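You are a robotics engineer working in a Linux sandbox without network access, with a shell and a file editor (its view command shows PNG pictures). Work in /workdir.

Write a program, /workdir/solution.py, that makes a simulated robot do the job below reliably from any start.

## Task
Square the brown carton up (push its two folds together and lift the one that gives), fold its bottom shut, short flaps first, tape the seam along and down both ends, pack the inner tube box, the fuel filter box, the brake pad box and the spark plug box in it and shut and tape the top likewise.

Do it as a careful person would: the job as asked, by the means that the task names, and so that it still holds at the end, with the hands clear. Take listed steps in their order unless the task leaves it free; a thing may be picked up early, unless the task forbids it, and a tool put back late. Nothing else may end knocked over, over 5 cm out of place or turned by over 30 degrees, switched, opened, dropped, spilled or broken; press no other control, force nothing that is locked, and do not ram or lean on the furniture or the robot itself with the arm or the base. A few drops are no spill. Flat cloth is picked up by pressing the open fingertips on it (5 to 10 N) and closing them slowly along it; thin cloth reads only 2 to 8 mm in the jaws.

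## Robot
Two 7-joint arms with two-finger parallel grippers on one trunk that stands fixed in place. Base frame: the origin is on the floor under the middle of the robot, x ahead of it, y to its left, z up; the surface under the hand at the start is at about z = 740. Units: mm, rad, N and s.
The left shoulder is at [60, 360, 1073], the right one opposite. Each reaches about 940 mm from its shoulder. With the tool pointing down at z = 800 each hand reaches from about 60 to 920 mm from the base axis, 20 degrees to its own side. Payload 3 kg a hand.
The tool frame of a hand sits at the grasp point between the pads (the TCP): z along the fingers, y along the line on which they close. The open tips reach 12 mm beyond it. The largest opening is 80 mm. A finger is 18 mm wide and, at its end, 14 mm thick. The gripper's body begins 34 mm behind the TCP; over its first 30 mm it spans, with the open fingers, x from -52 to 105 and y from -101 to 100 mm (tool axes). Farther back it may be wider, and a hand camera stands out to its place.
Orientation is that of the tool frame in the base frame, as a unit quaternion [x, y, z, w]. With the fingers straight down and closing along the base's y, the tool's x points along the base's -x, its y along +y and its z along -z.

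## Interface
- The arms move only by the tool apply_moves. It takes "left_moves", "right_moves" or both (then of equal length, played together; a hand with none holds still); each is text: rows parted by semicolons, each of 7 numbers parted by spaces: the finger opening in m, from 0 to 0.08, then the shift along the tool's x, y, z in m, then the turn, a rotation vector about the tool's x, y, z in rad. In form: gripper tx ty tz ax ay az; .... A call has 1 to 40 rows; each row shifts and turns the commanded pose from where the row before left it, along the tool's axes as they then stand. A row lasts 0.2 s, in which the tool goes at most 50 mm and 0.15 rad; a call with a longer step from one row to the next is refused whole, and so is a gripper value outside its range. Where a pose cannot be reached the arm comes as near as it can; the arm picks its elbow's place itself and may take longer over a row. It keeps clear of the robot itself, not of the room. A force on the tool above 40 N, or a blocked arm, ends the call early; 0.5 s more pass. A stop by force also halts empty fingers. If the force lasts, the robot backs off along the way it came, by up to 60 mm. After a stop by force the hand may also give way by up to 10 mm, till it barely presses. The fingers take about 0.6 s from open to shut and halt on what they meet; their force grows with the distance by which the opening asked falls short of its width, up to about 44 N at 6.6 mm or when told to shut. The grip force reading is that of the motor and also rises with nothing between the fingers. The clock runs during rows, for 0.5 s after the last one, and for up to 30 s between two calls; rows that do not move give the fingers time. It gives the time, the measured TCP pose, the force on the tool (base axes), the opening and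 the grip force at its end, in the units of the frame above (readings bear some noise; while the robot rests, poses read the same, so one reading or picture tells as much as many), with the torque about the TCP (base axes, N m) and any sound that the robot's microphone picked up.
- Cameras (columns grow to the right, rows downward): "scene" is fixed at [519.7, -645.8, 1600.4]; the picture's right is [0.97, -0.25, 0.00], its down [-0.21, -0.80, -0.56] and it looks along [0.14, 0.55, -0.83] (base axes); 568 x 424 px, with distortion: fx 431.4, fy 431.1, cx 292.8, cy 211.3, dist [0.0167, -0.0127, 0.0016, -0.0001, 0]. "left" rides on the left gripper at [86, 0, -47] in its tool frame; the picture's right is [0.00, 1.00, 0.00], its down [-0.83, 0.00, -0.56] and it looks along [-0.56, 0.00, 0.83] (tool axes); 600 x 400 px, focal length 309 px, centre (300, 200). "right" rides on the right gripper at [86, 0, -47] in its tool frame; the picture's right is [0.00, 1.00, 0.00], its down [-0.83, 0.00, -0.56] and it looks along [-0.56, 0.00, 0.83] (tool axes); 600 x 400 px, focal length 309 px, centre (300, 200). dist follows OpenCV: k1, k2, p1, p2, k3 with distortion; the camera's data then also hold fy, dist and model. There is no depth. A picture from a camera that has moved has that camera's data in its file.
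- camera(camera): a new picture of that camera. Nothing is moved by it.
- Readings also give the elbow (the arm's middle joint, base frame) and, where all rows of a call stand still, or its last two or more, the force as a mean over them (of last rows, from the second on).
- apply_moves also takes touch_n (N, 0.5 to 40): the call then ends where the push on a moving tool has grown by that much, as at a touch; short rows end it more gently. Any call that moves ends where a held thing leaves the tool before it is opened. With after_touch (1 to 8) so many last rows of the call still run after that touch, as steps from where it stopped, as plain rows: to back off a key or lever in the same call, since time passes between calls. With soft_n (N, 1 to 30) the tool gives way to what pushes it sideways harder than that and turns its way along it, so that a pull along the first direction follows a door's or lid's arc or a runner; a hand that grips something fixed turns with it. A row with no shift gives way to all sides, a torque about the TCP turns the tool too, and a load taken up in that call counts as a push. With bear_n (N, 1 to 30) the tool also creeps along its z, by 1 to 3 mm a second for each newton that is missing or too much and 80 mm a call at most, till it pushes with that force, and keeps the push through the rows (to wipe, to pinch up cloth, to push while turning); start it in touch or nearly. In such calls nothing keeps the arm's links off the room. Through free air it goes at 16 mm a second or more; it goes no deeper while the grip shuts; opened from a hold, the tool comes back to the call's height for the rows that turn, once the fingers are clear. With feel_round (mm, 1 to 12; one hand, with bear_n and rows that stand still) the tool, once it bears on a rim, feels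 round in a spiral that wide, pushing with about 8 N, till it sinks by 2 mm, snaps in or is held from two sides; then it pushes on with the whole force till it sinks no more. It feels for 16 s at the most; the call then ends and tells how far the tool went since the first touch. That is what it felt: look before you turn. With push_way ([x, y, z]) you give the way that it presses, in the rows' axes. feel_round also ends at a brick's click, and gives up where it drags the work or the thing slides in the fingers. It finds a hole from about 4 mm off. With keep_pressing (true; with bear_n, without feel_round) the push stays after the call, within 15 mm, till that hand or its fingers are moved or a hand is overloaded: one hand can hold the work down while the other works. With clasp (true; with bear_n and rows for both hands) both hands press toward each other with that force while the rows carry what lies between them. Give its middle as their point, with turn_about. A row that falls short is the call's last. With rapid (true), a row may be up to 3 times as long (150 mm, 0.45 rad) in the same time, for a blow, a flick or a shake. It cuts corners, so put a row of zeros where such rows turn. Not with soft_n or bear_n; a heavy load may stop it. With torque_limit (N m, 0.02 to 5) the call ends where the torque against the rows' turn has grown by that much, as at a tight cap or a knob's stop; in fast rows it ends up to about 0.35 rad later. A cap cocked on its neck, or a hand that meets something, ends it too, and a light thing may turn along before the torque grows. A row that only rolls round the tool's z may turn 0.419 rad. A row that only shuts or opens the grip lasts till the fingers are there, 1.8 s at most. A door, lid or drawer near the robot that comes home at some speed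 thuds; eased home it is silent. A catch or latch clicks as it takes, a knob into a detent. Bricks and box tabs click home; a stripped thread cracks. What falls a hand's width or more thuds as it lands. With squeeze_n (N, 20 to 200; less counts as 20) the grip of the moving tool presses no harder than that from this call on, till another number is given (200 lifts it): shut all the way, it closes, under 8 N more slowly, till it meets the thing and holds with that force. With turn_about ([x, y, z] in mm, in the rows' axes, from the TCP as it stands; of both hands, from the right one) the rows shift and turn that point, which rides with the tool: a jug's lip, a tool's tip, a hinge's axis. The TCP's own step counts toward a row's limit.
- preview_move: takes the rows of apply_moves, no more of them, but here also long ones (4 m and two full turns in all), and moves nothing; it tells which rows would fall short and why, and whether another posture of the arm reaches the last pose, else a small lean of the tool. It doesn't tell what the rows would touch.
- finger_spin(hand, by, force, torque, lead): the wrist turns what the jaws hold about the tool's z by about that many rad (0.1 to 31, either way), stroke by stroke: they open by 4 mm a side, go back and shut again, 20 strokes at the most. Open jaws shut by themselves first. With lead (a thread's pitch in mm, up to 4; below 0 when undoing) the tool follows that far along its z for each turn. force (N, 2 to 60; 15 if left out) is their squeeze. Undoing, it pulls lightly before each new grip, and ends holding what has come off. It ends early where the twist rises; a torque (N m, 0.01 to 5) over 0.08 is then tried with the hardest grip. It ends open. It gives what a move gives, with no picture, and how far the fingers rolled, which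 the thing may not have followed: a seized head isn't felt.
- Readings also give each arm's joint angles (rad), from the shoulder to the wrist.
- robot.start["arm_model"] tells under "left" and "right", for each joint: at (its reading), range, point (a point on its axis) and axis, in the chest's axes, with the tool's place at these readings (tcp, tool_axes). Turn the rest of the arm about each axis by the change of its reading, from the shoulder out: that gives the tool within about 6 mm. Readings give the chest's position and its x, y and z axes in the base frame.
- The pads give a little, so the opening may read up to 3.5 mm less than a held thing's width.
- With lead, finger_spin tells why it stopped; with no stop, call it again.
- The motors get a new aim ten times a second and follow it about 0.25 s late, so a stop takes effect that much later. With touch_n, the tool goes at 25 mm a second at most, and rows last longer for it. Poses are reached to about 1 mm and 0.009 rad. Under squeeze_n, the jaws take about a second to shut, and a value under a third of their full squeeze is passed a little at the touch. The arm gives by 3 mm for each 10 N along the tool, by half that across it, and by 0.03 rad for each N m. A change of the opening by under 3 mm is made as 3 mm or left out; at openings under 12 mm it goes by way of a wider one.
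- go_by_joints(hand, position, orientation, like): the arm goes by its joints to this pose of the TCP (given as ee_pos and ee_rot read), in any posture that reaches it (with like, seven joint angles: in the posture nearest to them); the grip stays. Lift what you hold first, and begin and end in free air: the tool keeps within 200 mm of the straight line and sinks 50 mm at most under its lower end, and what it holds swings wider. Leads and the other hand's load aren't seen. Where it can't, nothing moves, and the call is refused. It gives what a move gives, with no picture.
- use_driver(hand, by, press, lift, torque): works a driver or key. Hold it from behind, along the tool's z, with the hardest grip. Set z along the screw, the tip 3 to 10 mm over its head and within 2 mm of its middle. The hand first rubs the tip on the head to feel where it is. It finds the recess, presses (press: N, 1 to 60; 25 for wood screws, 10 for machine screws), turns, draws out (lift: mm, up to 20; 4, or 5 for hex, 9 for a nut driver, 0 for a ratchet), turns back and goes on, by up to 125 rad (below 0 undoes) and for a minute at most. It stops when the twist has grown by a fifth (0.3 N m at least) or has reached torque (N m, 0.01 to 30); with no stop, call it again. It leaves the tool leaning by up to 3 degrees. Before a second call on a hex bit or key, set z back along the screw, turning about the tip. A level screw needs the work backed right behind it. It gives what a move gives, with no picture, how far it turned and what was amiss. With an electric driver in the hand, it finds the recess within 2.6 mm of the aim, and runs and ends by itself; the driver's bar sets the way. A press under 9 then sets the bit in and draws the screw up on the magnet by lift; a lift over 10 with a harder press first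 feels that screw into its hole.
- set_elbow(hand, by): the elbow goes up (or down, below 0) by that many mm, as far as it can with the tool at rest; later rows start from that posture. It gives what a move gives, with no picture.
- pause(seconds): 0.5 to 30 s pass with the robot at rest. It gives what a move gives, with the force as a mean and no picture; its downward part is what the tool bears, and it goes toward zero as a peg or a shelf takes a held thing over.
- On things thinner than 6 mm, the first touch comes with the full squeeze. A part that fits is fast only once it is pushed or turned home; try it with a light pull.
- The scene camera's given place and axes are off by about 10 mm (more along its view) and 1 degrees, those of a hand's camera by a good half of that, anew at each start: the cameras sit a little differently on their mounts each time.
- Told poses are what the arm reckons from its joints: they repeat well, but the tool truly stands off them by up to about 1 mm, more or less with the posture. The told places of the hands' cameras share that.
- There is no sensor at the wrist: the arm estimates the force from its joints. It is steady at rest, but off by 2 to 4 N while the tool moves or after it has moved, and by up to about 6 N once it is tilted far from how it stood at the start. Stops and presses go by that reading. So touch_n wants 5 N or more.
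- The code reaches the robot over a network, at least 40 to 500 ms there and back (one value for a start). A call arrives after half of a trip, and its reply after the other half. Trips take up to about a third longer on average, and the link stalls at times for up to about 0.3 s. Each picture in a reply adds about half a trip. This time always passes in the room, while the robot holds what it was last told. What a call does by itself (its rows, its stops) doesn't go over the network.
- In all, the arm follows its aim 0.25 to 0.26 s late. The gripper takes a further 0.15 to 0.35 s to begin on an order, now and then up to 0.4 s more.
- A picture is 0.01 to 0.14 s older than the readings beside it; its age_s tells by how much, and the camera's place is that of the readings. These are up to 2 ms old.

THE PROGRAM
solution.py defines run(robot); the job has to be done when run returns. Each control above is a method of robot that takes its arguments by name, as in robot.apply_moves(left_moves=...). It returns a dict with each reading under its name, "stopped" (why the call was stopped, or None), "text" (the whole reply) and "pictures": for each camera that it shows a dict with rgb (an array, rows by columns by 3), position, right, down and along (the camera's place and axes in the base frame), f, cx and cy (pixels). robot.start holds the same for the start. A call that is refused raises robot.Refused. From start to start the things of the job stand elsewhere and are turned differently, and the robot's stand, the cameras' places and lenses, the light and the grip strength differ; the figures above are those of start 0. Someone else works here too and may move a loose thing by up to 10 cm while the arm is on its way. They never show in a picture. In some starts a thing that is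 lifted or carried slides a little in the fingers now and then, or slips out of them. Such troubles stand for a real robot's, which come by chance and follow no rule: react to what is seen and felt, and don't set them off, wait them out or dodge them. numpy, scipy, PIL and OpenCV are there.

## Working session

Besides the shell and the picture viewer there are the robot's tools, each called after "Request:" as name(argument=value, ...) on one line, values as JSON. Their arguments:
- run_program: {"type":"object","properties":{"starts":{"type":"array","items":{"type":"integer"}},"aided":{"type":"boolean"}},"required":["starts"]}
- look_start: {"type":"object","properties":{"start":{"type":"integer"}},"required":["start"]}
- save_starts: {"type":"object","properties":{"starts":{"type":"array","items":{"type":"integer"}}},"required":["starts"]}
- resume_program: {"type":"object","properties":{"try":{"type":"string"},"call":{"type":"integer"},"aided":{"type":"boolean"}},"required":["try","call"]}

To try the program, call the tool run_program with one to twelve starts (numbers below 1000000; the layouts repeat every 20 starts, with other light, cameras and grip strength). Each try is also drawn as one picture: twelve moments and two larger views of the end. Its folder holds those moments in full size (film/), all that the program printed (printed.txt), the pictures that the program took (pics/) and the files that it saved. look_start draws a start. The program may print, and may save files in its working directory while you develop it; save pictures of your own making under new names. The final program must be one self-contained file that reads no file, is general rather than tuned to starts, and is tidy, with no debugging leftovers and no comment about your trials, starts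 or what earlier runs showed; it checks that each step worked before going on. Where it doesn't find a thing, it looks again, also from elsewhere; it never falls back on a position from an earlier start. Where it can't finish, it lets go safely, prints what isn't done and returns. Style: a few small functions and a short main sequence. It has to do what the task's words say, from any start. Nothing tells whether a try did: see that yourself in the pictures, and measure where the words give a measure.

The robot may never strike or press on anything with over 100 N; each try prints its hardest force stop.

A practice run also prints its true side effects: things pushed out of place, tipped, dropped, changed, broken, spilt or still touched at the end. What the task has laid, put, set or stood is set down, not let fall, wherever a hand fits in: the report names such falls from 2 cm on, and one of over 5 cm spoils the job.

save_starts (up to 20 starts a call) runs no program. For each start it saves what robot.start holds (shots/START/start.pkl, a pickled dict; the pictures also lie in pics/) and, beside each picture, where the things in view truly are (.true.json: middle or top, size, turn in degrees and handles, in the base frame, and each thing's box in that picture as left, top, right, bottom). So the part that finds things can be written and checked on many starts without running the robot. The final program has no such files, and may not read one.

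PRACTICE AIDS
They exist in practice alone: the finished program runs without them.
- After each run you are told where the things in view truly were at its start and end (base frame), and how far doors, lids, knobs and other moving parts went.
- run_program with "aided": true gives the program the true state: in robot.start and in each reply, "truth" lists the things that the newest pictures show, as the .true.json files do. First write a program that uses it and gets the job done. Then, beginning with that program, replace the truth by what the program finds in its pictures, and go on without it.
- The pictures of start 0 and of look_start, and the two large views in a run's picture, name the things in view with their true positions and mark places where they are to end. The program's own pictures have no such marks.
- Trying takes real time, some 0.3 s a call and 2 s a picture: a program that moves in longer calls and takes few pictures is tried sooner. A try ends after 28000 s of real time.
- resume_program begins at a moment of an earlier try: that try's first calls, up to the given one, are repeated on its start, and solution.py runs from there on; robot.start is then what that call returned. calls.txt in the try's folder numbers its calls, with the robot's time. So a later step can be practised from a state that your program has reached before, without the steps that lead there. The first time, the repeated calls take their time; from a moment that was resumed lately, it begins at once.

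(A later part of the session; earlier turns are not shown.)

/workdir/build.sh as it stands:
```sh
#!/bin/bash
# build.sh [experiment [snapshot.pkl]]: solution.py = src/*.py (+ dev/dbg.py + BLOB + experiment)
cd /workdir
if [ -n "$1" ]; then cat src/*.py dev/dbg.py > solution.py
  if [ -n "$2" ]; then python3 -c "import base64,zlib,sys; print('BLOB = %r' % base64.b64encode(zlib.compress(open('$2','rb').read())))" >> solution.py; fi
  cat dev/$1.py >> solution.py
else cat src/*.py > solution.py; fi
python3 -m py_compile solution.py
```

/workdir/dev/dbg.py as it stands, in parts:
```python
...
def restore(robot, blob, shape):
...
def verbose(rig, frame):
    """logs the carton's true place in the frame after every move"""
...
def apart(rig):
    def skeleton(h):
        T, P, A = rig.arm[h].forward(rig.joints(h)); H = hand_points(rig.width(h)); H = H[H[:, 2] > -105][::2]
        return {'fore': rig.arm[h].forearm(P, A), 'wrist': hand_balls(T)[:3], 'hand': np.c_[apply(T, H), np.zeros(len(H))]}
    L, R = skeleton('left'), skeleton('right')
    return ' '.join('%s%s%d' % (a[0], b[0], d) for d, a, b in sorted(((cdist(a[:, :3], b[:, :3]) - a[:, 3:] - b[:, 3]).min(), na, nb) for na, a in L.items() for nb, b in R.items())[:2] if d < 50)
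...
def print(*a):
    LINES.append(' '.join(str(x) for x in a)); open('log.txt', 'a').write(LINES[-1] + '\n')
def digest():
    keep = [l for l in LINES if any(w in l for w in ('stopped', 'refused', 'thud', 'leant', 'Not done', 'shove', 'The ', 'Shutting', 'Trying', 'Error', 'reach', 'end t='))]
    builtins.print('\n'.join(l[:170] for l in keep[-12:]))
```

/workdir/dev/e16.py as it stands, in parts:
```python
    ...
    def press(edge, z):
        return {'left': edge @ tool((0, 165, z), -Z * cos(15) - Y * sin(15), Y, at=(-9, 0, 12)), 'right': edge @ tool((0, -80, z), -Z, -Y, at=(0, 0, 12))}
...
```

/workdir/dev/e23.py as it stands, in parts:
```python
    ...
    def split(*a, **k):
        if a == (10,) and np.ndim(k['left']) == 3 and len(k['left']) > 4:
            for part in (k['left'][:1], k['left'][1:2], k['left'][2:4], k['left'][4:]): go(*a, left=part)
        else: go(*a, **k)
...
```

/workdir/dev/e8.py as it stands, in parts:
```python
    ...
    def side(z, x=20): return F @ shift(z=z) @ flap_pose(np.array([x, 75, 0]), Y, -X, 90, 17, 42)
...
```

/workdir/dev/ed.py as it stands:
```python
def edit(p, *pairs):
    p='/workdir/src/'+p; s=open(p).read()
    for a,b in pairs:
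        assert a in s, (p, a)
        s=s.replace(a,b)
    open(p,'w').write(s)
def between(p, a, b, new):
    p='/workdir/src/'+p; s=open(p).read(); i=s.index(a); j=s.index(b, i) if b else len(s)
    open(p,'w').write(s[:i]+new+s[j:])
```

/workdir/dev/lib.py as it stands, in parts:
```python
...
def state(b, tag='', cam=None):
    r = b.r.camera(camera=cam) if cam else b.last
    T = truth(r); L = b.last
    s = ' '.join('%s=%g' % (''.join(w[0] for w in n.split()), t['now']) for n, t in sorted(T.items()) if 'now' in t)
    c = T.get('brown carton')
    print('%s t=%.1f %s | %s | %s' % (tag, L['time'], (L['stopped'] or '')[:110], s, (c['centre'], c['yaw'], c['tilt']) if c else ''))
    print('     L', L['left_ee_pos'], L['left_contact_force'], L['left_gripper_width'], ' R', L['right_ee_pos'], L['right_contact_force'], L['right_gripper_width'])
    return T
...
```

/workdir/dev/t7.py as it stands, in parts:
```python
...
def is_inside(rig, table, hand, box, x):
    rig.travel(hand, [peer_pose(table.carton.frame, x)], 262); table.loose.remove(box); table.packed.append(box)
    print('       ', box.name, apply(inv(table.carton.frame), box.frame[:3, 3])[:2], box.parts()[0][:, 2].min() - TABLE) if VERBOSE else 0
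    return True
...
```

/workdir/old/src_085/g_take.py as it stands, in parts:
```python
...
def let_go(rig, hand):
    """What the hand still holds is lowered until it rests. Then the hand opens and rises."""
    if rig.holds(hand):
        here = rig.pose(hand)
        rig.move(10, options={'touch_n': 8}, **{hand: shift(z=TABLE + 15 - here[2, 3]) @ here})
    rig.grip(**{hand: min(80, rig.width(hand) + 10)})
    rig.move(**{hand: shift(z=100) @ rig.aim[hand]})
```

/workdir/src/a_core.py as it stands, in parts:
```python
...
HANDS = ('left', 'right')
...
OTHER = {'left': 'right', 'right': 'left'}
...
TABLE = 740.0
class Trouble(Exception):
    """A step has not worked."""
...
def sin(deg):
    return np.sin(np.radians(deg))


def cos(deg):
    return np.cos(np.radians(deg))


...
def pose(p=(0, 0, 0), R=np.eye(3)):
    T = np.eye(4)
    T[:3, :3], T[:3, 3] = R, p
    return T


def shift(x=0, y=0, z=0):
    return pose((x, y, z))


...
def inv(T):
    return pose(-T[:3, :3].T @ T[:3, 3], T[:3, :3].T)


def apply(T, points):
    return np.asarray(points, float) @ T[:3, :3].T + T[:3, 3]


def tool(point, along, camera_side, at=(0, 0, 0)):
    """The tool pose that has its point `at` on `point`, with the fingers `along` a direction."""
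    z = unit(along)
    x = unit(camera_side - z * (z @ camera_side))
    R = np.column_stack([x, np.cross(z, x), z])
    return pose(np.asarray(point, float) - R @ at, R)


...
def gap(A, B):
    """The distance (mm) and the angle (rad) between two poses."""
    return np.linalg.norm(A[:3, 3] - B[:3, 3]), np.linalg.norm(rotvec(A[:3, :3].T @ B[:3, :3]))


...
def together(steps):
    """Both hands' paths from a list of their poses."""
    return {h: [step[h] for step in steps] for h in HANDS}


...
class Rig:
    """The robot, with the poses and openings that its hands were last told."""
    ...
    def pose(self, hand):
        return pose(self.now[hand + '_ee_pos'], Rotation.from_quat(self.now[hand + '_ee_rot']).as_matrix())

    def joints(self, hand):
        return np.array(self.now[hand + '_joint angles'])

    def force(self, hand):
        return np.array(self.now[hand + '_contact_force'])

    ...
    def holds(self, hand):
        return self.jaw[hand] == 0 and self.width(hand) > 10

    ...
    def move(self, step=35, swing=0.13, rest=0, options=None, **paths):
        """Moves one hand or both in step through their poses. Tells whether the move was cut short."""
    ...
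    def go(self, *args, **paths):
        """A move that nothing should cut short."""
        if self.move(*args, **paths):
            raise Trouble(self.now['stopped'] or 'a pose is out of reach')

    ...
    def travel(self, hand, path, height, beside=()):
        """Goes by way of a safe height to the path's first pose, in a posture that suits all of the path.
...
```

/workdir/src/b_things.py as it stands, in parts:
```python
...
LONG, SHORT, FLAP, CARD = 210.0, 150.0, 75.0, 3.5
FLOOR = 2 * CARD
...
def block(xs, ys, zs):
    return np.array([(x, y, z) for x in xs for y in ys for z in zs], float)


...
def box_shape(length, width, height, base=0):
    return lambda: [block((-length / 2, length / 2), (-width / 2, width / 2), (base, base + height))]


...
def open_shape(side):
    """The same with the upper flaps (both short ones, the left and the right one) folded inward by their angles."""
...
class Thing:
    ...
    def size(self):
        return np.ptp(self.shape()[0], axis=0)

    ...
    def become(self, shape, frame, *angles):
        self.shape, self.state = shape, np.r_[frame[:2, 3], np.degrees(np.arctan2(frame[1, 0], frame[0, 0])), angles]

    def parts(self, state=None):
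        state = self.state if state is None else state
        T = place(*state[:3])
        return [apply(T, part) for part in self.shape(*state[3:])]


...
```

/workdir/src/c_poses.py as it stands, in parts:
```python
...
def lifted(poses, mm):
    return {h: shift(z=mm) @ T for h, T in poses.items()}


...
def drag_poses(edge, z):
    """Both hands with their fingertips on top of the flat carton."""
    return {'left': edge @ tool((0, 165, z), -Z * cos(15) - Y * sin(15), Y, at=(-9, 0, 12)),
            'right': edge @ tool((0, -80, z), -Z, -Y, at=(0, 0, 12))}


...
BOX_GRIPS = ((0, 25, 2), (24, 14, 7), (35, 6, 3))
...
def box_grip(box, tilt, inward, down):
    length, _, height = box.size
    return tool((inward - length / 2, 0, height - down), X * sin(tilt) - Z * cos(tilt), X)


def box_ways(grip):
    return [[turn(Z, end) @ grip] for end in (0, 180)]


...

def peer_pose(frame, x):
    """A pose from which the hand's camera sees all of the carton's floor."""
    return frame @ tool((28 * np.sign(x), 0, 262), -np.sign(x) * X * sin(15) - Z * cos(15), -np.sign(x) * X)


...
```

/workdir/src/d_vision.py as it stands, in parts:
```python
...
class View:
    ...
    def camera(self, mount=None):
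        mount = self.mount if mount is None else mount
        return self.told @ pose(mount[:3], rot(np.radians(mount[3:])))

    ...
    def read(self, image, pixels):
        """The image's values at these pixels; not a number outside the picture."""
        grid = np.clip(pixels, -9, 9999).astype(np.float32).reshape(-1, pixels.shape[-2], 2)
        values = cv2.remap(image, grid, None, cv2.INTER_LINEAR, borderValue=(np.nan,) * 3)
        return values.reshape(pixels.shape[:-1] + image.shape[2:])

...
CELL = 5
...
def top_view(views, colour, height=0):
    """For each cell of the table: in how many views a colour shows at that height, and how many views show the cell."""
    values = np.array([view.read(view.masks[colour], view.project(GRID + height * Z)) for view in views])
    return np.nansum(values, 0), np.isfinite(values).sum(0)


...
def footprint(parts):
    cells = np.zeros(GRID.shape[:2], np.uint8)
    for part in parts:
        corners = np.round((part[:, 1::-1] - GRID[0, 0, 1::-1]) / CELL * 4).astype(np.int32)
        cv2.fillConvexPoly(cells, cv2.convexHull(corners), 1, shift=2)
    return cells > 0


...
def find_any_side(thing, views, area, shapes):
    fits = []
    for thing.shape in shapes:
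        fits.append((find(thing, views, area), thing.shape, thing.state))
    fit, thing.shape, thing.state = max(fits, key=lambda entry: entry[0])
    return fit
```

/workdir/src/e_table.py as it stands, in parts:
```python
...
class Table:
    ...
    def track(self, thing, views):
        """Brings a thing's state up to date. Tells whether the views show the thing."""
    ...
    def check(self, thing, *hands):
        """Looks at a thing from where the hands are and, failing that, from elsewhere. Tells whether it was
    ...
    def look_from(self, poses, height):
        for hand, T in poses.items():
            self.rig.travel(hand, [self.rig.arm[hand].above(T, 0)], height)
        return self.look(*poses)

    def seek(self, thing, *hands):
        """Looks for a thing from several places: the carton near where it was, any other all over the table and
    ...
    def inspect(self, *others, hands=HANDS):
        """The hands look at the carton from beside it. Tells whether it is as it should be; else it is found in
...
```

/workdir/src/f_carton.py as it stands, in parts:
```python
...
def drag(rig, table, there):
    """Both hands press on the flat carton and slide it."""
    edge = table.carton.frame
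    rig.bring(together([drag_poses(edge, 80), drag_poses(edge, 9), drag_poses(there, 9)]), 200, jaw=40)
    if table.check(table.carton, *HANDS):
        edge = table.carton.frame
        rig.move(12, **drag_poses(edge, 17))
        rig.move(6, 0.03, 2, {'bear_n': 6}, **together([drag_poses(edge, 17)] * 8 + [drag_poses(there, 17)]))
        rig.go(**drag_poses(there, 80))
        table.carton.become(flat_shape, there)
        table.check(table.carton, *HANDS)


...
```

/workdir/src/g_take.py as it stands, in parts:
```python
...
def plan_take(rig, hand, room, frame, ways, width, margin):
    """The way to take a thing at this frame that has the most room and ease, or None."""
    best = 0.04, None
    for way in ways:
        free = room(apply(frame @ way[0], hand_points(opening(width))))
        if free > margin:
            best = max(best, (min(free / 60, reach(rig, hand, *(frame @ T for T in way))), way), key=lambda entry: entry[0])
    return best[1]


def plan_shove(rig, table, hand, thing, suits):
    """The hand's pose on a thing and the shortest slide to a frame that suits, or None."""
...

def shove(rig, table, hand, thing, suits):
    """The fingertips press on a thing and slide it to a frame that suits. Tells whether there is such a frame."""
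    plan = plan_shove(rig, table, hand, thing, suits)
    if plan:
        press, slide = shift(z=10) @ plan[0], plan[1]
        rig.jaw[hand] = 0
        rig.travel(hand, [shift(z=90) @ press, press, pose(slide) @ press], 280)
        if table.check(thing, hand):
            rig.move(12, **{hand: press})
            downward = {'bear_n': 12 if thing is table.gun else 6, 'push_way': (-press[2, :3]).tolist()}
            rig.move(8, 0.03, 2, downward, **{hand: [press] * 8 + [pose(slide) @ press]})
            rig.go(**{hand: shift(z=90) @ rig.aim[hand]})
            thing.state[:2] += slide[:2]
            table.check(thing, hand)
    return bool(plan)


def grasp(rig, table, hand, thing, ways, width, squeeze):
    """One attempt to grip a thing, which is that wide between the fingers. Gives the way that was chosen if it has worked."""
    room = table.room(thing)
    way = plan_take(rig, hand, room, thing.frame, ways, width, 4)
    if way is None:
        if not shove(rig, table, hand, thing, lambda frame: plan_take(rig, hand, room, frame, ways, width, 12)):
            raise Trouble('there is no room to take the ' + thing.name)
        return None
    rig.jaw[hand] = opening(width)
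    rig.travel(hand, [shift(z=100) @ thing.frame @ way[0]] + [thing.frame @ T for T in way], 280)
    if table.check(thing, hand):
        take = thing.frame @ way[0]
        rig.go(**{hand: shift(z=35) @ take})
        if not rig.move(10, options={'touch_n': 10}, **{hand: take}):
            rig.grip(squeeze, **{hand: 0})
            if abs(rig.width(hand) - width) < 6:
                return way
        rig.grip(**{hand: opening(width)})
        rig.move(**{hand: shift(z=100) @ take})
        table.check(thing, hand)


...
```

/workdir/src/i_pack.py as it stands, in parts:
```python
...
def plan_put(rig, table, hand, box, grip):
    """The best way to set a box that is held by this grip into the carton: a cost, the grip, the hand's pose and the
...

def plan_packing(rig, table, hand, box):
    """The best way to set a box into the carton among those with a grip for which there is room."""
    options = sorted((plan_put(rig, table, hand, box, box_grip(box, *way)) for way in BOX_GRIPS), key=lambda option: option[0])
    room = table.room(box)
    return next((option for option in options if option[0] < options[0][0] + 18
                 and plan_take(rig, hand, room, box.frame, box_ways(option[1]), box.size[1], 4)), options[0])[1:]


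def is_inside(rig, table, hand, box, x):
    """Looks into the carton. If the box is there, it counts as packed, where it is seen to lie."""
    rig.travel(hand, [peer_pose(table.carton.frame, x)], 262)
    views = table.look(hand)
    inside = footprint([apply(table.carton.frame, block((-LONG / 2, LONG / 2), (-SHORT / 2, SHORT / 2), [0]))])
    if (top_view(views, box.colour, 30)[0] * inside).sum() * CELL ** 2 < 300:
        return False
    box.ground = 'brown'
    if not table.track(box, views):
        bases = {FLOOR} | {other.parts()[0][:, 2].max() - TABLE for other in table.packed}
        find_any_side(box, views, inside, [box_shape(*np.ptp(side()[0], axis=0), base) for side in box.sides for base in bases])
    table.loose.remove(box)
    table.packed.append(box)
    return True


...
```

```bash
cd /workdir; grep -v " w2[0-9]" runs/106_start214/log.txt | sed -n '/#75 t=155/,/make_room/p' | grep -v "see carton\|see tape" | grep "==\|Trying\|stopped\|refused" | cut -c1-110 | tr '\n' ';'; ls runs/106_start214/snap*| tr '\n' ' '
cat > dev/e27.py <<'E'
def run(robot):
    rig = Rig(robot); rig.jaw['left'] = 0; h = 'left'; press = rig.pose(h)
    say = lambda tag: builtins.print(tag, rig.pose(h)[:3, 3], rig.force(h), rig.now['text'].split('\n')[-1][:150])
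    say('hover'); builtins.print(press[:3, 2].round(2).tolist())
    rig.move(8, 0.03, 2, {'bear_n': 6, 'push_way': (-press[2, :3]).tolist()}, left=[press] * 8); say('6')
    rig.move(8, 0.03, 2, {'bear_n': 11, 'push_way': (-press[2, :3]).tolist()}, left=[rig.aim[h]] * 8); say('11')
    builtins.print([l for l in rig.now['text'].split('\n') if 'crept' in l])
E
./build.sh e27
```

```text
   #75 t=155 stopped in row 3 (left hand): the held thing left the tool; the commanded pose is now the measure;Trying again: stopped in row 3 (left hand): the held thing left the tool; the commanded pose is now the measur;== shove fuel filter box True [-0.1  0.1 -0. ];== shove fuel filter box True [-0.6  2.7 -0.1];== shove fuel filter box True [-0.1  0.5  0.1];== shove fuel filter box True [-0.  -0.4 -0. ];== shove fuel filter box True [ 0.4  1.7 -0.3];== shove fuel filter box True [-0.6 -1.6  0.3];== shove fuel filter box True [-0.2  0.4  0.1];== shove fuel filter box True [ 0.3 -0.   0. ];== shove fuel filter box True [-0.1  0.   0.1];== shove fuel filter box True [ 0.4 -0.1 -0.1];== shove spark plug box False [0. 0. 0.];== carry_aside spark plug box done at call 148 t=300;== shove inner tube box True [17.1 -5.4 -0. ];== shove brake pad box True [-0.2 -0.7  0.2];== shove brake pad box True [ 0.1 -0.3 -0.2];== shove brake pad box True [-1.3 -0.4 -0.2];== shove brake pad box True [-4.5  1.6  0.4];== make_room  done at call 178 t=360;runs/106_start214/snap_148.pkl runs/106_start214/snap_178.pkl runs/106_start214/snap_194.pkl runs/106_start214/snap_210.pkl runs/106_start214/snap_219.pkl runs/106_start214/snap_228.pkl runs/106_start214/snap_243.pkl runs/106_start214/snap_249.pkl runs/106_start214/snap_255.pkl runs/106_start214/snap_279.pkl runs/106_start214/snap_286.pkl runs/106_start214/snap_307.pkl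 runs/106_start214/snap_323.pkl runs/106_start214/snap_339.pkl runs/106_start214/snap_348.pkl runs/106_start214/snap_372.pkl runs/106_start214/snap_382.pkl runs/106_start214/snap_421.pkl 
```

Request:
resume_program(try="106_start214", call=18)

```text
start 214: the program ran to its end; ended at 45 s after 2 calls; force stops 0; side effects: pc fuel filter box is still touched; picture: runs/107_start214/film.png
truly, at the start (base frame, mm): brown carton middle [645.0, -213.0, 742.0], turned -78.0 degrees; inner tube box middle [742.0, -41.0, 762.0], turned -15.0 degrees; brown carton inside top [597.0, -223.0, 818.0], turned -78.0 degrees; fuel filter box middle [592.0, 31.0, 760.0], turned 165.0 degrees; brake pad box middle [691.0, 73.0, 751.0], turned -71.0 degrees; spark plug box middle [567.0, -56.0, 753.0], turned -166.0 degrees; brown carton back bottom flap middle [585.0, -379.0, 751.0], turned to 0.0 degrees (shut 90.0, open 0.0); brown carton right bottom flap middle [595.0, -408.0, 744.0], turned to -0.0 degrees (shut 90.0, open 0.0); brown carton back wall middle [676.0, -359.0, 751.0], turned to 178.0 degrees (shut 90.0, open 0.0); brown carton right wall middle [683.0, -389.0, 744.0], turned to 2.0 degrees (shut 90.0, open 0.0); brown carton front bottom flap middle [553.0, -232.0, 742.0], turned to 0.0 degrees (shut 90.0, open 0.0); brown carton left bottom flap middle [551.0, -202.0, 748.0], turned to 0.0 degrees (shut 90.0, open 0.0); brown carton back top flap middle [768.0, -340.0, 751.0], turned to 0.0 degrees (shut 90.0, open 0.0); brown carton left wall middle [639.0, -183.0, 748.0], turned to 2.0 degrees (shut 90.0, open 0.0); blue tape gun middle [761.0, -624.0, 769.0], turned 28.0 degrees; brown carton front top flap middle [737.0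, -193.0, 742.0], turned to 0.0 degrees (shut 90.0, open 0.0)
truly, at the end (base frame, mm): brown carton middle [645.0, -213.0, 742.0], turned -78.0 degrees; inner tube box middle [815.0, -21.0, 762.0], turned -15.0 degrees; brown carton inside top [597.0, -223.0, 818.0], turned -78.0 degrees; fuel filter box middle [593.0, 31.0, 760.0], turned 165.0 degrees; brake pad box middle [691.0, 73.0, 751.0], turned -71.0 degrees; spark plug box middle [567.0, -56.0, 753.0], turned -166.0 degrees; brown carton back bottom flap middle [585.0, -379.0, 751.0], turned to 0.0 degrees (shut 90.0, open 0.0); brown carton right bottom flap middle [595.0, -408.0, 744.0], turned to -0.0 degrees (shut 90.0, open 0.0); brown carton left wall middle [639.0, -183.0, 748.0], turned to 2.0 degrees (shut 90.0, open 0.0); brown carton right wall middle [683.0, -389.0, 744.0], turned to 2.0 degrees (shut 90.0, open 0.0); brown carton back wall middle [676.0, -359.0, 751.0], turned to 178.0 degrees (shut 90.0, open 0.0); brown carton left top flap middle [727.0, -165.0, 748.0], turned to 0.0 degrees (shut 90.0, open 0.0); brown carton left bottom flap middle [551.0, -202.0, 748.0], turned to 0.0 degrees (shut 90.0, open 0.0); brown carton front top flap middle [737.0, -193.0, 742.0], turned to 0.0 degrees (shut 90.0, open 0.0); brown carton front bottom flap middle [553.0, -232.0, 742.0], turned to 0.0 degrees (shut 90.0, open 0.0); brown carton back top flap middle [768.0, -340.0, 751.0], turned to 0.0 degrees (shut 90.0, open 0.0)
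truly, parts that move: brown carton back bottom flap turns from 90 (shut) to 0 (open) degrees: 0 at the start, 0 to 0 on the way, 0 at the end; brown carton right bottom flap turns from 90 (shut) to 0 (open) degrees: -0 at the start, -0 to -0 on the way, -0 at the end; brown carton back wall turns from 90 (shut) to 0 (open) degrees: 178 at the start, 178 to 178 on the way, 178 at the end; brown carton right wall turns from 90 (shut) to 0 (open) degrees: 2 at the start, 2 to 2 on the way, 2 at the end; brown carton front bottom flap turns from 90 (shut) to 0 (open) degrees: 0 at the start, 0 to 0 on the way, 0 at the end; brown carton left bottom flap turns from 90 (shut) to 0 (open) degrees: 0 at the start, 0 to 0 on the way, 0 at the end; brown carton back top flap turns from 90 (shut) to 0 (open) degrees: 0 at the start, 0 to 0 on the way, 0 at the end; brown carton left wall turns from 90 (shut) to 0 (open) degrees: 2 at the start, 2 to 2 on the way, 2 at the end
hover [592.8  31.9 803. ] [0.  0.7 2.7] chest axes: [[1.0, 0.0, 0.0], [0.0, 1.0, 0.0], [0.0, 0.0, 1.0]]
[-0.0, -0.0, -1.0]
6 [592.5  31.9 794.4] [-1.5 -0.1  1.5] chest axes: [[1.0, 0.0, 0.0], [0.0, 1.0, 0.0], [0.0, 0.0, 1.0]]
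11 [593.2  31.5 791.4] [-1.6  2.  11.4] chest axes: [[1.0, 0.0, 0.0002], [0.0, 1.0, 0.0], [-0.0002, 0.0, 1.0]]
[]
```

```bash
cd /workdir; python3 - <<'E'
exec(open('/workdir/dev/ed.py').read())
between('g_take.py', 'def shove(', 'def grasp(', '''def shove(rig, table, hand, thing, suits):
    """The fingertips press on a thing and slide it to a frame that suits. Tells whether there is such a frame."""
    plan = plan_shove(rig, table, hand, thing, suits)
    if plan:
        press, slide = plan
        rig.jaw[hand] = 0
        rig.travel(hand, [shift(z=90) @ press, press, pose(slide) @ press], 280)
        if table.check(thing, hand):
            rig.move(15, **{hand: shift(z=14) @ press})
            downward = {'bear_n': (13 if thing is table.gun else 8) + np.clip(rig.force(hand)[2], 0, 5), 'push_way': (-press[2, :3]).tolist()}
            rig.move(3, options={'touch_n': 6}, **{hand: shift(z=-2) @ press})
            rig.move(8, 0.03, 2, downward, **{hand: [rig.aim[hand]] * 5 + [pose(slide) @ rig.aim[hand]]})
            rig.go(**{hand: shift(z=90) @ rig.aim[hand]})
            thing.state[:2] += slide[:2]
            table.check(thing, hand)
    return bool(plan)


''')
edit('g_take.py', ("(13 if thing is table.gun else 8) + np.clip(rig.force(hand)[2], 0, 5), 'push_way'", "force, 'push_way'"),
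 ("            downward = {", "            force = (13 if thing is table.gun else 8) + float(np.clip(rig.force(hand)[2], 0, 5))\n            downward = {"))
edit('c_poses.py', ("edge @ tool((0, 165, z), ", "edge @ tool((0, 165, z - 3), "))
edit('f_carton.py', ("drag_poses(edge, 17))\n        rig.move(6, 0.03, 2, {'bear_n': 6}, **together([drag_poses(edge, 17)] * 8 + [drag_poses(there, 17)]))",
                     "drag_poses(edge, 16))\n        rig.move(6, 0.03, 2, {'bear_n': 7}, **together([drag_poses(edge, 16)] * 8 + [drag_poses(there, 16)]))"))
edit('e_table.py', ("""key=lambda entry: entry[0])
                return well
""", """key=lambda entry: entry[0])
                for box in self.packed:
                    box.become(box.shape, carton.frame @ inv(expected[1]) @ box.frame)
                return well
"""))
between('i_pack.py', 'def plan_packing', None, '''def choose_grip(rig, table, hand, box):
    """The grip that sets a box into the carton best, among those for which there is room."""
    options = sorted((plan_put(rig, table, hand, box, box_grip(box, *way)) for way in BOX_GRIPS), key=lambda option: option[0])
    room = table.room(box)
    return next((option for option in options if option[0] < options[0][0] + 18
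                 and plan_take(rig, hand, room, box.frame, box_ways(option[1]), box.size[1], 4)), options[0])[1]


def put_in(rig, table, hand, box, grip):
    """The box is lowered into the carton, which the other hand looks at first. It is let go only when it is well down."""
    for touch in (8, 11, 14, 17):
        table.inspect(hands=[OTHER[hand]])
        put, rest = plan_put(rig, table, hand, box, grip)[2:]
        rig.travel(hand, [shift(z=60) @ put, put], 280)
        rig.move(8, options={'touch_n': touch}, **{hand: put})
        if not rig.holds(hand) or rig.pose(hand)[2, 3] < put[2, 3] + 10 or touch == 17:
            break
        rig.go(**{hand: shift(z=200) @ put})
    rig.grip(**{hand: box.size[1] + 10})
    box.become(box_shape(*box.size, rest), put @ inv(grip))


def is_inside(rig, table, hand, box):
    """Looks into the carton from one end and, if need be, from the other. If the box is there, it counts as packed,
    where it is seen to lie."""
    frame = table.carton.frame
    inside = footprint([apply(frame, block((-LONG / 2, LONG / 2), (-SHORT / 2, SHORT / 2), [0]))])
    for end in sorted((1, -1), key=lambda end: gap(peer_pose(frame, end), rig.aim[hand])[1]):
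        views = table.look_from({hand: peer_pose(frame, end)}, 262)
        if (top_view(views, box.colour, 30)[0] * inside).sum() * CELL ** 2 > 300:
            break
    else:
        return False
    box.ground = 'brown'
    if not table.track(box, views):
        bases = {FLOOR} | {other.parts()[0][:, 2].max() - TABLE for other in table.packed}
        find_any_side(box, views, inside, [box_shape(*np.ptp(side()[0], axis=0), base) for side in box.sides for base in bases])
    table.loose.remove(box)
    table.packed.append(box)
    return True


@persistent
def pack_box(rig, table, box):
    hand = 'left' if apply(inv(table.carton.frame), box.frame[:3, 3])[1] > -60 else 'right'
    grip = choose_grip(rig, table, hand, box)
    if not grasp(rig, table, hand, box, box_ways(grip), box.size[1], 20):
        raise Trouble('the %s has not been gripped yet' % box.name)
    try:
        put_in(rig, table, hand, box, grip)
    except Trouble as why:
        print('The %s: %s.' % (box.name, why))
        rig.let_go()
    if not is_inside(rig, table, hand, box):
        table.seek(box, *HANDS)
        table.inspect()
        raise Trouble('the %s is not in the carton' % box.name)
''')
edit('c_poses.py', ('''def peer_pose(frame, x):
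    """A pose from which the hand's camera sees all of the carton's floor."""
    return frame @ tool((28 * np.sign(x), 0, 262), -np.sign(x) * X * sin(15) - Z * cos(15), -np.sign(x) * X)''',
'''def peer_pose(frame, end):
    """A pose towards one end (1 or -1) from which the hand's camera sees all of the carton's floor."""
    return frame @ tool((28 * end, 0, 262), -end * X * sin(15) - Z * cos(15), -end * X)'''))
E
sed -i 's/^def is_inside(rig, table, hand, box, x):/def is_inside(rig, table, hand, box):/; s/    rig.travel(hand, \[peer_pose(table.carton.frame, x)\], 262); /    table.look_from({hand: peer_pose(table.carton.frame, min((1, -1), key=lambda e: gap(peer_pose(table.carton.frame, e), rig.aim[hand])[1]))}, 262); /' dev/t7.py
cat > dev/e28.py <<'E'
def run(robot):
    rig, table = restore(robot, BLOB, open_shape('top'))
    verbose(rig, table.carton.frame)
    try:
        for box in table.boxes: pack_box(rig, table, box)
    except Exception: print('Error', traceback.format_exc()[-600:])
    digest()
E
./build.sh e28 runs/106_start214/snap_348.pkl
```

```text
(no output)
```

Request:
resume_program(try="106_start214", call=348, aided=true)

```text
start 214: the program ran to its end; ended at 780 s after 41 calls; force stops 1, the hardest at 50 N; side effects: pc inner tube box is still touched; pc spark plug box was dropped, not set down; spark plug box was let fall 12 cm into its place; picture: runs/108_start214/film.png
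truly, at the start (base frame, mm): brown carton middle [645.0, -213.0, 742.0], turned -78.0 degrees; inner tube box middle [742.0, -41.0, 762.0], turned -15.0 degrees; brown carton inside top [597.0, -223.0, 818.0], turned -78.0 degrees; fuel filter box middle [592.0, 31.0, 760.0], turned 165.0 degrees; brake pad box middle [691.0, 73.0, 751.0], turned -71.0 degrees; spark plug box middle [567.0, -56.0, 753.0], turned -166.0 degrees; brown carton back bottom flap middle [585.0, -379.0, 751.0], turned to 0.0 degrees (shut 90.0, open 0.0); brown carton right bottom flap middle [595.0, -408.0, 744.0], turned to -0.0 degrees (shut 90.0, open 0.0); brown carton back wall middle [676.0, -359.0, 751.0], turned to 178.0 degrees (shut 90.0, open 0.0); brown carton right wall middle [683.0, -389.0, 744.0], turned to 2.0 degrees (shut 90.0, open 0.0); brown carton front bottom flap middle [553.0, -232.0, 742.0], turned to 0.0 degrees (shut 90.0, open 0.0); brown carton left bottom flap middle [551.0, -202.0, 748.0], turned to 0.0 degrees (shut 90.0, open 0.0); brown carton back top flap middle [768.0, -340.0, 751.0], turned to 0.0 degrees (shut 90.0, open 0.0); brown carton left wall middle [639.0, -183.0, 748.0], turned to 2.0 degrees (shut 90.0, open 0.0); blue tape gun middle [761.0, -624.0, 769.0], turned 28.0 degrees; brown carton front top flap middle [737.0, -193.0, 742.0], turned to 0.0 degrees (shut 90.0, open 0.0)
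truly, at the end (base frame, mm): inner tube box middle [821.0, -40.0, 762.0], turned -15.0 degrees; brown carton inside top [594.0, -211.0, 818.0], turned -78.0 degrees; fuel filter box middle [573.0, 50.0, 760.0], turned 165.0 degrees; brake pad box middle [657.0, 61.0, 751.0], turned -69.0 degrees; spark plug box middle [643.0, 83.0, 775.0], turned 70.0 degrees; brown carton left top flap middle [724.0, -152.0, 748.0], turned to 0.0 degrees (shut 90.0, open 0.0); brown carton front top flap middle [734.0, -181.0, 742.0], turned to 0.0 degrees (shut 90.0, open 0.0); brown carton left wall middle [636.0, -171.0, 748.0], turned to 2.0 degrees (shut 90.0, open 0.0); leaflet middle [998.0, -197.0, 873.0], turned -88.0 degrees; brown carton left bottom flap middle [548.0, -190.0, 748.0], turned to 0.0 degrees (shut 90.0, open 0.0); brown carton back top flap middle [765.0, -328.0, 751.0], turned to 0.0 degrees (shut 90.0, open 0.0); brown carton front bottom flap middle [550.0, -220.0, 742.0], turned to 0.0 degrees (shut 90.0, open 0.0); brown carton right top flap middle [768.0, -358.0, 744.0], turned to -0.0 degrees (shut 90.0, open 0.0); brown carton back wall middle [674.0, -347.0, 751.0], turned to 178.0 degrees (shut 90.0, open 0.0); brown carton right wall middle [680.0, -377.0, 744.0], turned to 2.0 degrees (shut 90.0, open 0.0); brown carton right bottom flap middle [592.0, -396.0, 744.0], turned to -0.0 degrees (shut 90.0, open 0.0)
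truly, parts that move: brown carton back bottom flap turns from 90 (shut) to 0 (open) degrees: 0 at the start, 0 to 0 on the way, 0 at the end; brown carton right bottom flap turns from 90 (shut) to 0 (open) degrees: -0 at the start, -0 to -0 on the way, -0 at the end; brown carton back wall turns from 90 (shut) to 0 (open) degrees: 178 at the start, 178 to 178 on the way, 178 at the end; brown carton right wall turns from 90 (shut) to 0 (open) degrees: 2 at the start, 2 to 2 on the way, 2 at the end; brown carton front bottom flap turns from 90 (shut) to 0 (open) degrees: 0 at the start, 0 to 0 on the way, 0 at the end; brown carton left bottom flap turns from 90 (shut) to 0 (open) degrees: 0 at the start, 0 to 0 on the way, 0 at the end; brown carton back top flap turns from 90 (shut) to 0 (open) degrees: 0 at the start, 0 to 0 on the way, 0 at the end; brown carton left wall turns from 90 (shut) to 0 (open) degrees: 2 at the start, 2 to 2 on the way, 2 at the end
Trying again: the inner tube box has not been gripped yet.
== shove inner tube box True [  6.1 -17.7   0.3]
Trying again: the inner tube box has not been gripped yet.
Error , *a, **k); snapshot(rig, table, name + ' ' + ' '.join(str(getattr(x, 'name', x)) for x in a[:1] if not isinstance(x, np.ndarray))); return out
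  File "solution.py"
```

```bash
cd /workdir; cut -c1-165 runs/108_start214/log.txt | sed 's/ bbf=90//; s/ fbf=90//; s/ lbf=90//; s/ rbf=90//; s/ lw=8[78]//' | head -64
```

```text
 #1 l[252  64 137] c[ 37.7 -40.7] y-78.0 lw=2 | L[0.5 1.  1.2] R[-0.  -1.3  0.1] 
  #2 t=736 see inner True 0.95 was [832.5 -27.5 -15.4] is [815.3 -22.1 -14.9] true [815. -21. -15.  22.   0.] 
Trying again: the inner tube box has not been gripped yet.
 #3 r[ -18 -248  300] c[0. 0.] yNone lw=2 | L[ 0.7 -0.2  2. ] R[-1.3 -0.5 -1.7] 
 #4 l[252  63 299] c[0. 0.] yNone lw=2 | L[ 0.8 -1.1  2.5] R[-0.1 -0.7 -1.1] 
 #5 l[258  73 150] c[0. 0.] yNone lw=2 | L[-1.1  0.8  2.1] R[-1.2 -1.3 -0.1] 
  #6 t=749 see inner True 0.93 was [815.3 -22.1 -14.9] is [815.2 -21.7 -14.9] true [815. -21. -15.  22.   0.] 
 #7 l[258  73  74] c[0. 0.] yNone lw=2 | L[-0.6  0.5  1.9] R[-1.2 -1.8 -0.5] 
 #8 l[258  72  59] c[0. 0.] yNone lw=2 | L[ 1.3 -1.1  1.5] R[-1.3 -1.7 -0.4] 
 #9 l[256  53  58] c[0. 0.] yNone lw=2 | L[ 0.6  1.8 10.6] R[-0.6 -0.7 -0.4] 
 #10 l[255  53 142] c[0. 0.] yNone lw=2 | L[-0.3 -0.5  1.6] R[-0.7 -1.5 -0.5] 
  #11 t=758 see inner True 0.93 was [820.4 -41.  -14.9] is [821.4 -39.8 -14.6] true [821. -39. -15.  22.   0.] 
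== shove inner tube box True [  6.1 -17.7   0.3]
Trying again: the inner tube box has not been gripped yet.
 #12 r[ -18 -248  300] c[0. 0.] yNone lw=2 | L[-0.6 -0.4  2.2] R[-0.7 -1.4 -0.3] 
 #13 l[253  53 295] c[0. 0.] yNone lw=2 | L[-0.3  0.7  1.3] R[-0.8 -1.3 -0.1] 
 #14 l[237  56 138] c[0. 0.] yNone lw=2 | L[1.  1.1 2.7] R[-0.3 -1.1 -0.8] 
  #15 t=768 see inner True 0.95 was [821.4 -39.8 -14.6] is [821.3 -39.9 -14.7] true [821. -39. -15.  22.   0.] 
 #16 l[237  56  73] c[0. 0.] yNone lw=2 | L[1.1 1.5 1.6] R[ 0.3 -0.7 -0.9] 
 #17 l[236  56  37] c[0. 0.] yNone lw=2 | L[-1.4  1.2  2.6] R[ 0.6 -0.9 -0.3] 
 #18 l[236  55  37] c[0. 0.] yNone lw=2 | L[-1.4  1.   3.5] R[ 0.6 -0.9 -0.5] 
 #19 r[ -18 -247  290] c[0. 0.] yNone lw=2 | L[-1.3  1.2  3.4] R[-0.6 -2.4  0.1] 
  #20 t=775 see carton False 0.04 was [ 590.9 -179.3   24.2] is [ 590.9 -179.3   24.2   -3.1    1.   -53.   -53.6] true [ 658. -274.   nan] lw=2
 #21 r[ -84 -174  310] c[0. 0.] yNone lw=2 | L[-0.5  1.   3.1] R[ 0.6 -1.8  0.6] 
  #22 t=777 see carton False 0.04 was [ 590.9 -179.3   24.2] is [ 590.9 -179.3   24.2   -3.1    1.   -53.   -53.6] true [ 658. -274.   nan] lw=2
 #23 r[  19 -307  329] c[0. 0.] yNone lw=2 | L[0.4 0.2 1.9] R[-1.9 -1.9 -1.5] 
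  #24 t=780 see carton False 0.03 was [ 590.9 -179.3   24.2] is [ 590.9 -179.3   24.2   -3.1    1.   -53.   -53.6] true [ 658. -274.   nan] lw=2
Error , *a, **k); snapshot(rig, table, name + ' ' + ' '.join(str(getattr(x, 'name', x)) for x in a[:1] if not isinstance(x, np.ndarray))); return out
  File "solution.py", line 338, in attempts
    return step(rig, *args)
  File "solution.py", line 1566, in pack_box
    put_in(rig, table, hand, box, grip)
    ~~~~~~^^^^^^^^^^^^^^^^^^^^^^^^^^^^^
  File "solution.py", line 1528, in put_in
    table.inspect(hands=[OTHER[hand]])
    ~~~~~~~~~~~~~^^^^^^^^^^^^^^^^^^^^^
  File "solution.py", line 990, in inspect
    raise Failure('cannot make the carton out')
<run_path>.Failure: cannot make the carton out
```

```bash
cd /workdir; cat > dev/e29.py <<'E'
def run(robot):
    rig = Rig(robot); rig.jaw.update(left=40, right=40); top = dict(rig.aim)
    for dz in (30, 36, 39, 41, 43, 44, 45, 46):
        cut = rig.move(4, rest=2, **lifted(top, -dz))
        builtins.print(dz, cut, *[(rig.pose(h)[:3, 3], rig.force(h)) for h in HANDS])
    builtins.print(rig.joints('left').round(2).tolist(), apart(rig)); robot.camera(camera='left')
E
./build.sh e29
```

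```text
(no output)
```

Request:
resume_program(try="106_start219", call=14)

```text
start 219: the program ran to its end; ended at 30 s after 9 calls; force stops 0; side effects: none; picture: runs/109_start219/film.png
truly, at the start (base frame, mm): inner tube box middle [587.0, 81.0, 762.0], turned 37.0 degrees; brown carton inside top [394.0, -145.0, 818.0], turned -85.0 degrees; fuel filter box middle [709.0, 84.0, 760.0], turned 158.0 degrees; brake pad box middle [472.0, 186.0, 751.0], turned -71.0 degrees; spark plug box middle [416.0, 82.0, 753.0], turned 135.0 degrees; brown carton back top flap middle [550.0, -281.0, 751.0], turned to 0.0 degrees (shut 90.0, open 0.0); brown carton right top flap middle [549.0, -311.0, 744.0], turned to -0.0 degrees (shut 90.0, open 0.0); brown carton back wall middle [457.0, -289.0, 751.0], turned to 178.0 degrees (shut 90.0, open 0.0); brown carton right wall middle [460.0, -320.0, 744.0], turned to 2.0 degrees (shut 90.0, open 0.0); brown carton front top flap middle [537.0, -132.0, 742.0], turned to 0.0 degrees (shut 90.0, open 0.0); brown carton left top flap middle [530.0, -102.0, 748.0], turned to 0.0 degrees (shut 90.0, open 0.0); brown carton left wall middle [441.0, -110.0, 748.0], turned to 2.0 degrees (shut 90.0, open 0.0); leaflet middle [899.0, -232.0, 873.0], turned -94.0 degrees; brown carton back bottom flap middle [364.0, -298.0, 751.0], turned to 0.0 degrees (shut 90.0, open 0.0); brown carton right bottom flap middle [370.0, -328.0, 744.0], turned to -0.0 degrees (shut 90.0, open 0.0); blue tape gun middle [532.0, -535.0, 769.0], turned -5.0 degrees
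truly, at the end (base frame, mm): brown carton middle [443.0, -140.0, 742.0], turned -85.0 degrees; brown carton inside top [394.0, -145.0, 818.0], turned -85.0 degrees; fuel filter box middle [709.0, 84.0, 760.0], turned 158.0 degrees; brake pad box middle [472.0, 186.0, 751.0], turned -71.0 degrees; spark plug box middle [416.0, 82.0, 753.0], turned 135.0 degrees; brown carton right wall middle [460.0, -320.0, 744.0], turned to 2.0 degrees (shut 90.0, open 0.0); brown carton left wall middle [441.0, -110.0, 748.0], turned to 2.0 degrees (shut 90.0, open 0.0); brown carton back wall middle [457.0, -289.0, 751.0], turned to 178.0 degrees (shut 90.0, open 0.0); brown carton left top flap middle [530.0, -102.0, 748.0], turned to 0.0 degrees (shut 90.0, open 0.0); brown carton right bottom flap middle [370.0, -328.0, 744.0], turned to -0.0 degrees (shut 90.0, open 0.0); brown carton right top flap middle [549.0, -311.0, 744.0], turned to -0.0 degrees (shut 90.0, open 0.0); brown carton left bottom flap middle [351.0, -118.0, 748.0], turned to 0.0 degrees (shut 90.0, open 0.0); brown carton front top flap middle [537.0, -132.0, 742.0], turned to 0.0 degrees (shut 90.0, open 0.0); brown carton back bottom flap middle [364.0, -298.0, 751.0], turned to 0.0 degrees (shut 90.0, open 0.0); brown carton back top flap middle [550.0, -281.0, 751.0], turned to 0.0 degrees (shut 90.0, open 0.0); blue tape gun middle [532.0, -535.0, 769.0], turned -5.0 degrees
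truly, parts that move: brown carton back top flap turns from 90 (shut) to 0 (open) degrees: 0 at the start, 0 to 0 on the way, 0 at the end; brown carton right top flap turns from 90 (shut) to 0 (open) degrees: -0 at the start, -0 to -0 on the way, -0 at the end; brown carton back wall turns from 90 (shut) to 0 (open) degrees: 178 at the start, 178 to 178 on the way, 178 at the end; brown carton right wall turns from 90 (shut) to 0 (open) degrees: 2 at the start, 2 to 2 on the way, 2 at the end; brown carton front top flap turns from 90 (shut) to 0 (open) degrees: 0 at the start, 0 to 0 on the way, 0 at the end; brown carton left top flap turns from 90 (shut) to 0 (open) degrees: 0 at the start, 0 to 0 on the way, 0 at the end; brown carton left wall turns from 90 (shut) to 0 (open) degrees: 2 at the start, 2 to 2 on the way, 2 at the end; brown carton back bottom flap turns from 90 (shut) to 0 (open) degrees: 0 at the start, 0 to 0 on the way, 0 at the end
30 False (array([436.8, -20.4, 766.3]), array([-1.1,  0.8,  1.1])) (array([ 467.2, -408.9,  768.2]), array([-1.4,  0.8, -1. ]))
36 False (array([436.9, -20.3, 760.5]), array([-0.4,  0.3,  0.9])) (array([ 467.3, -408.7,  762.3]), array([-1.5,  0.2, -1.3]))
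39 False (array([436.8, -20.4, 757.2]), array([-1.1,  0.9,  2.1])) (array([ 467. , -408.7,  759.2]), array([-1.5, -0.1, -1.3]))
41 False (array([436.7, -20.4, 755.2]), array([-1.1,  0.9,  0.8])) (array([ 467.4, -408.9,  757.2]), array([-1.6,  0.5, -1.6]))
43 False (array([436.9, -20.6, 753.1]), array([-0.3,  0.5,  1.5])) (array([ 467.2, -408.8,  755.9]), array([-2. ,  0.3, -1.2]))
44 False (array([436.5, -20.4, 752.6]), array([-0.3, -0.4,  2.7])) (array([ 467.2, -408.8,  754.6]), array([-1.7,  0.5, -0.6]))
45 False (array([436.5, -20.4, 752.6]), array([-0.8,  0.3,  4.5])) (array([ 467. , -408.8,  753.5]), array([-1.9,  0.7, -0.9]))
46 False (array([437. , -20.4, 752.6]), array([-0.1,  0.6,  6.7])) (array([ 467.1, -408.7,  752.5]), array([-2.2,  0.3, -0.7]))
[0.48, 0.6, 0.26, 2.21, -0.41, 0.37, -0.42]
```

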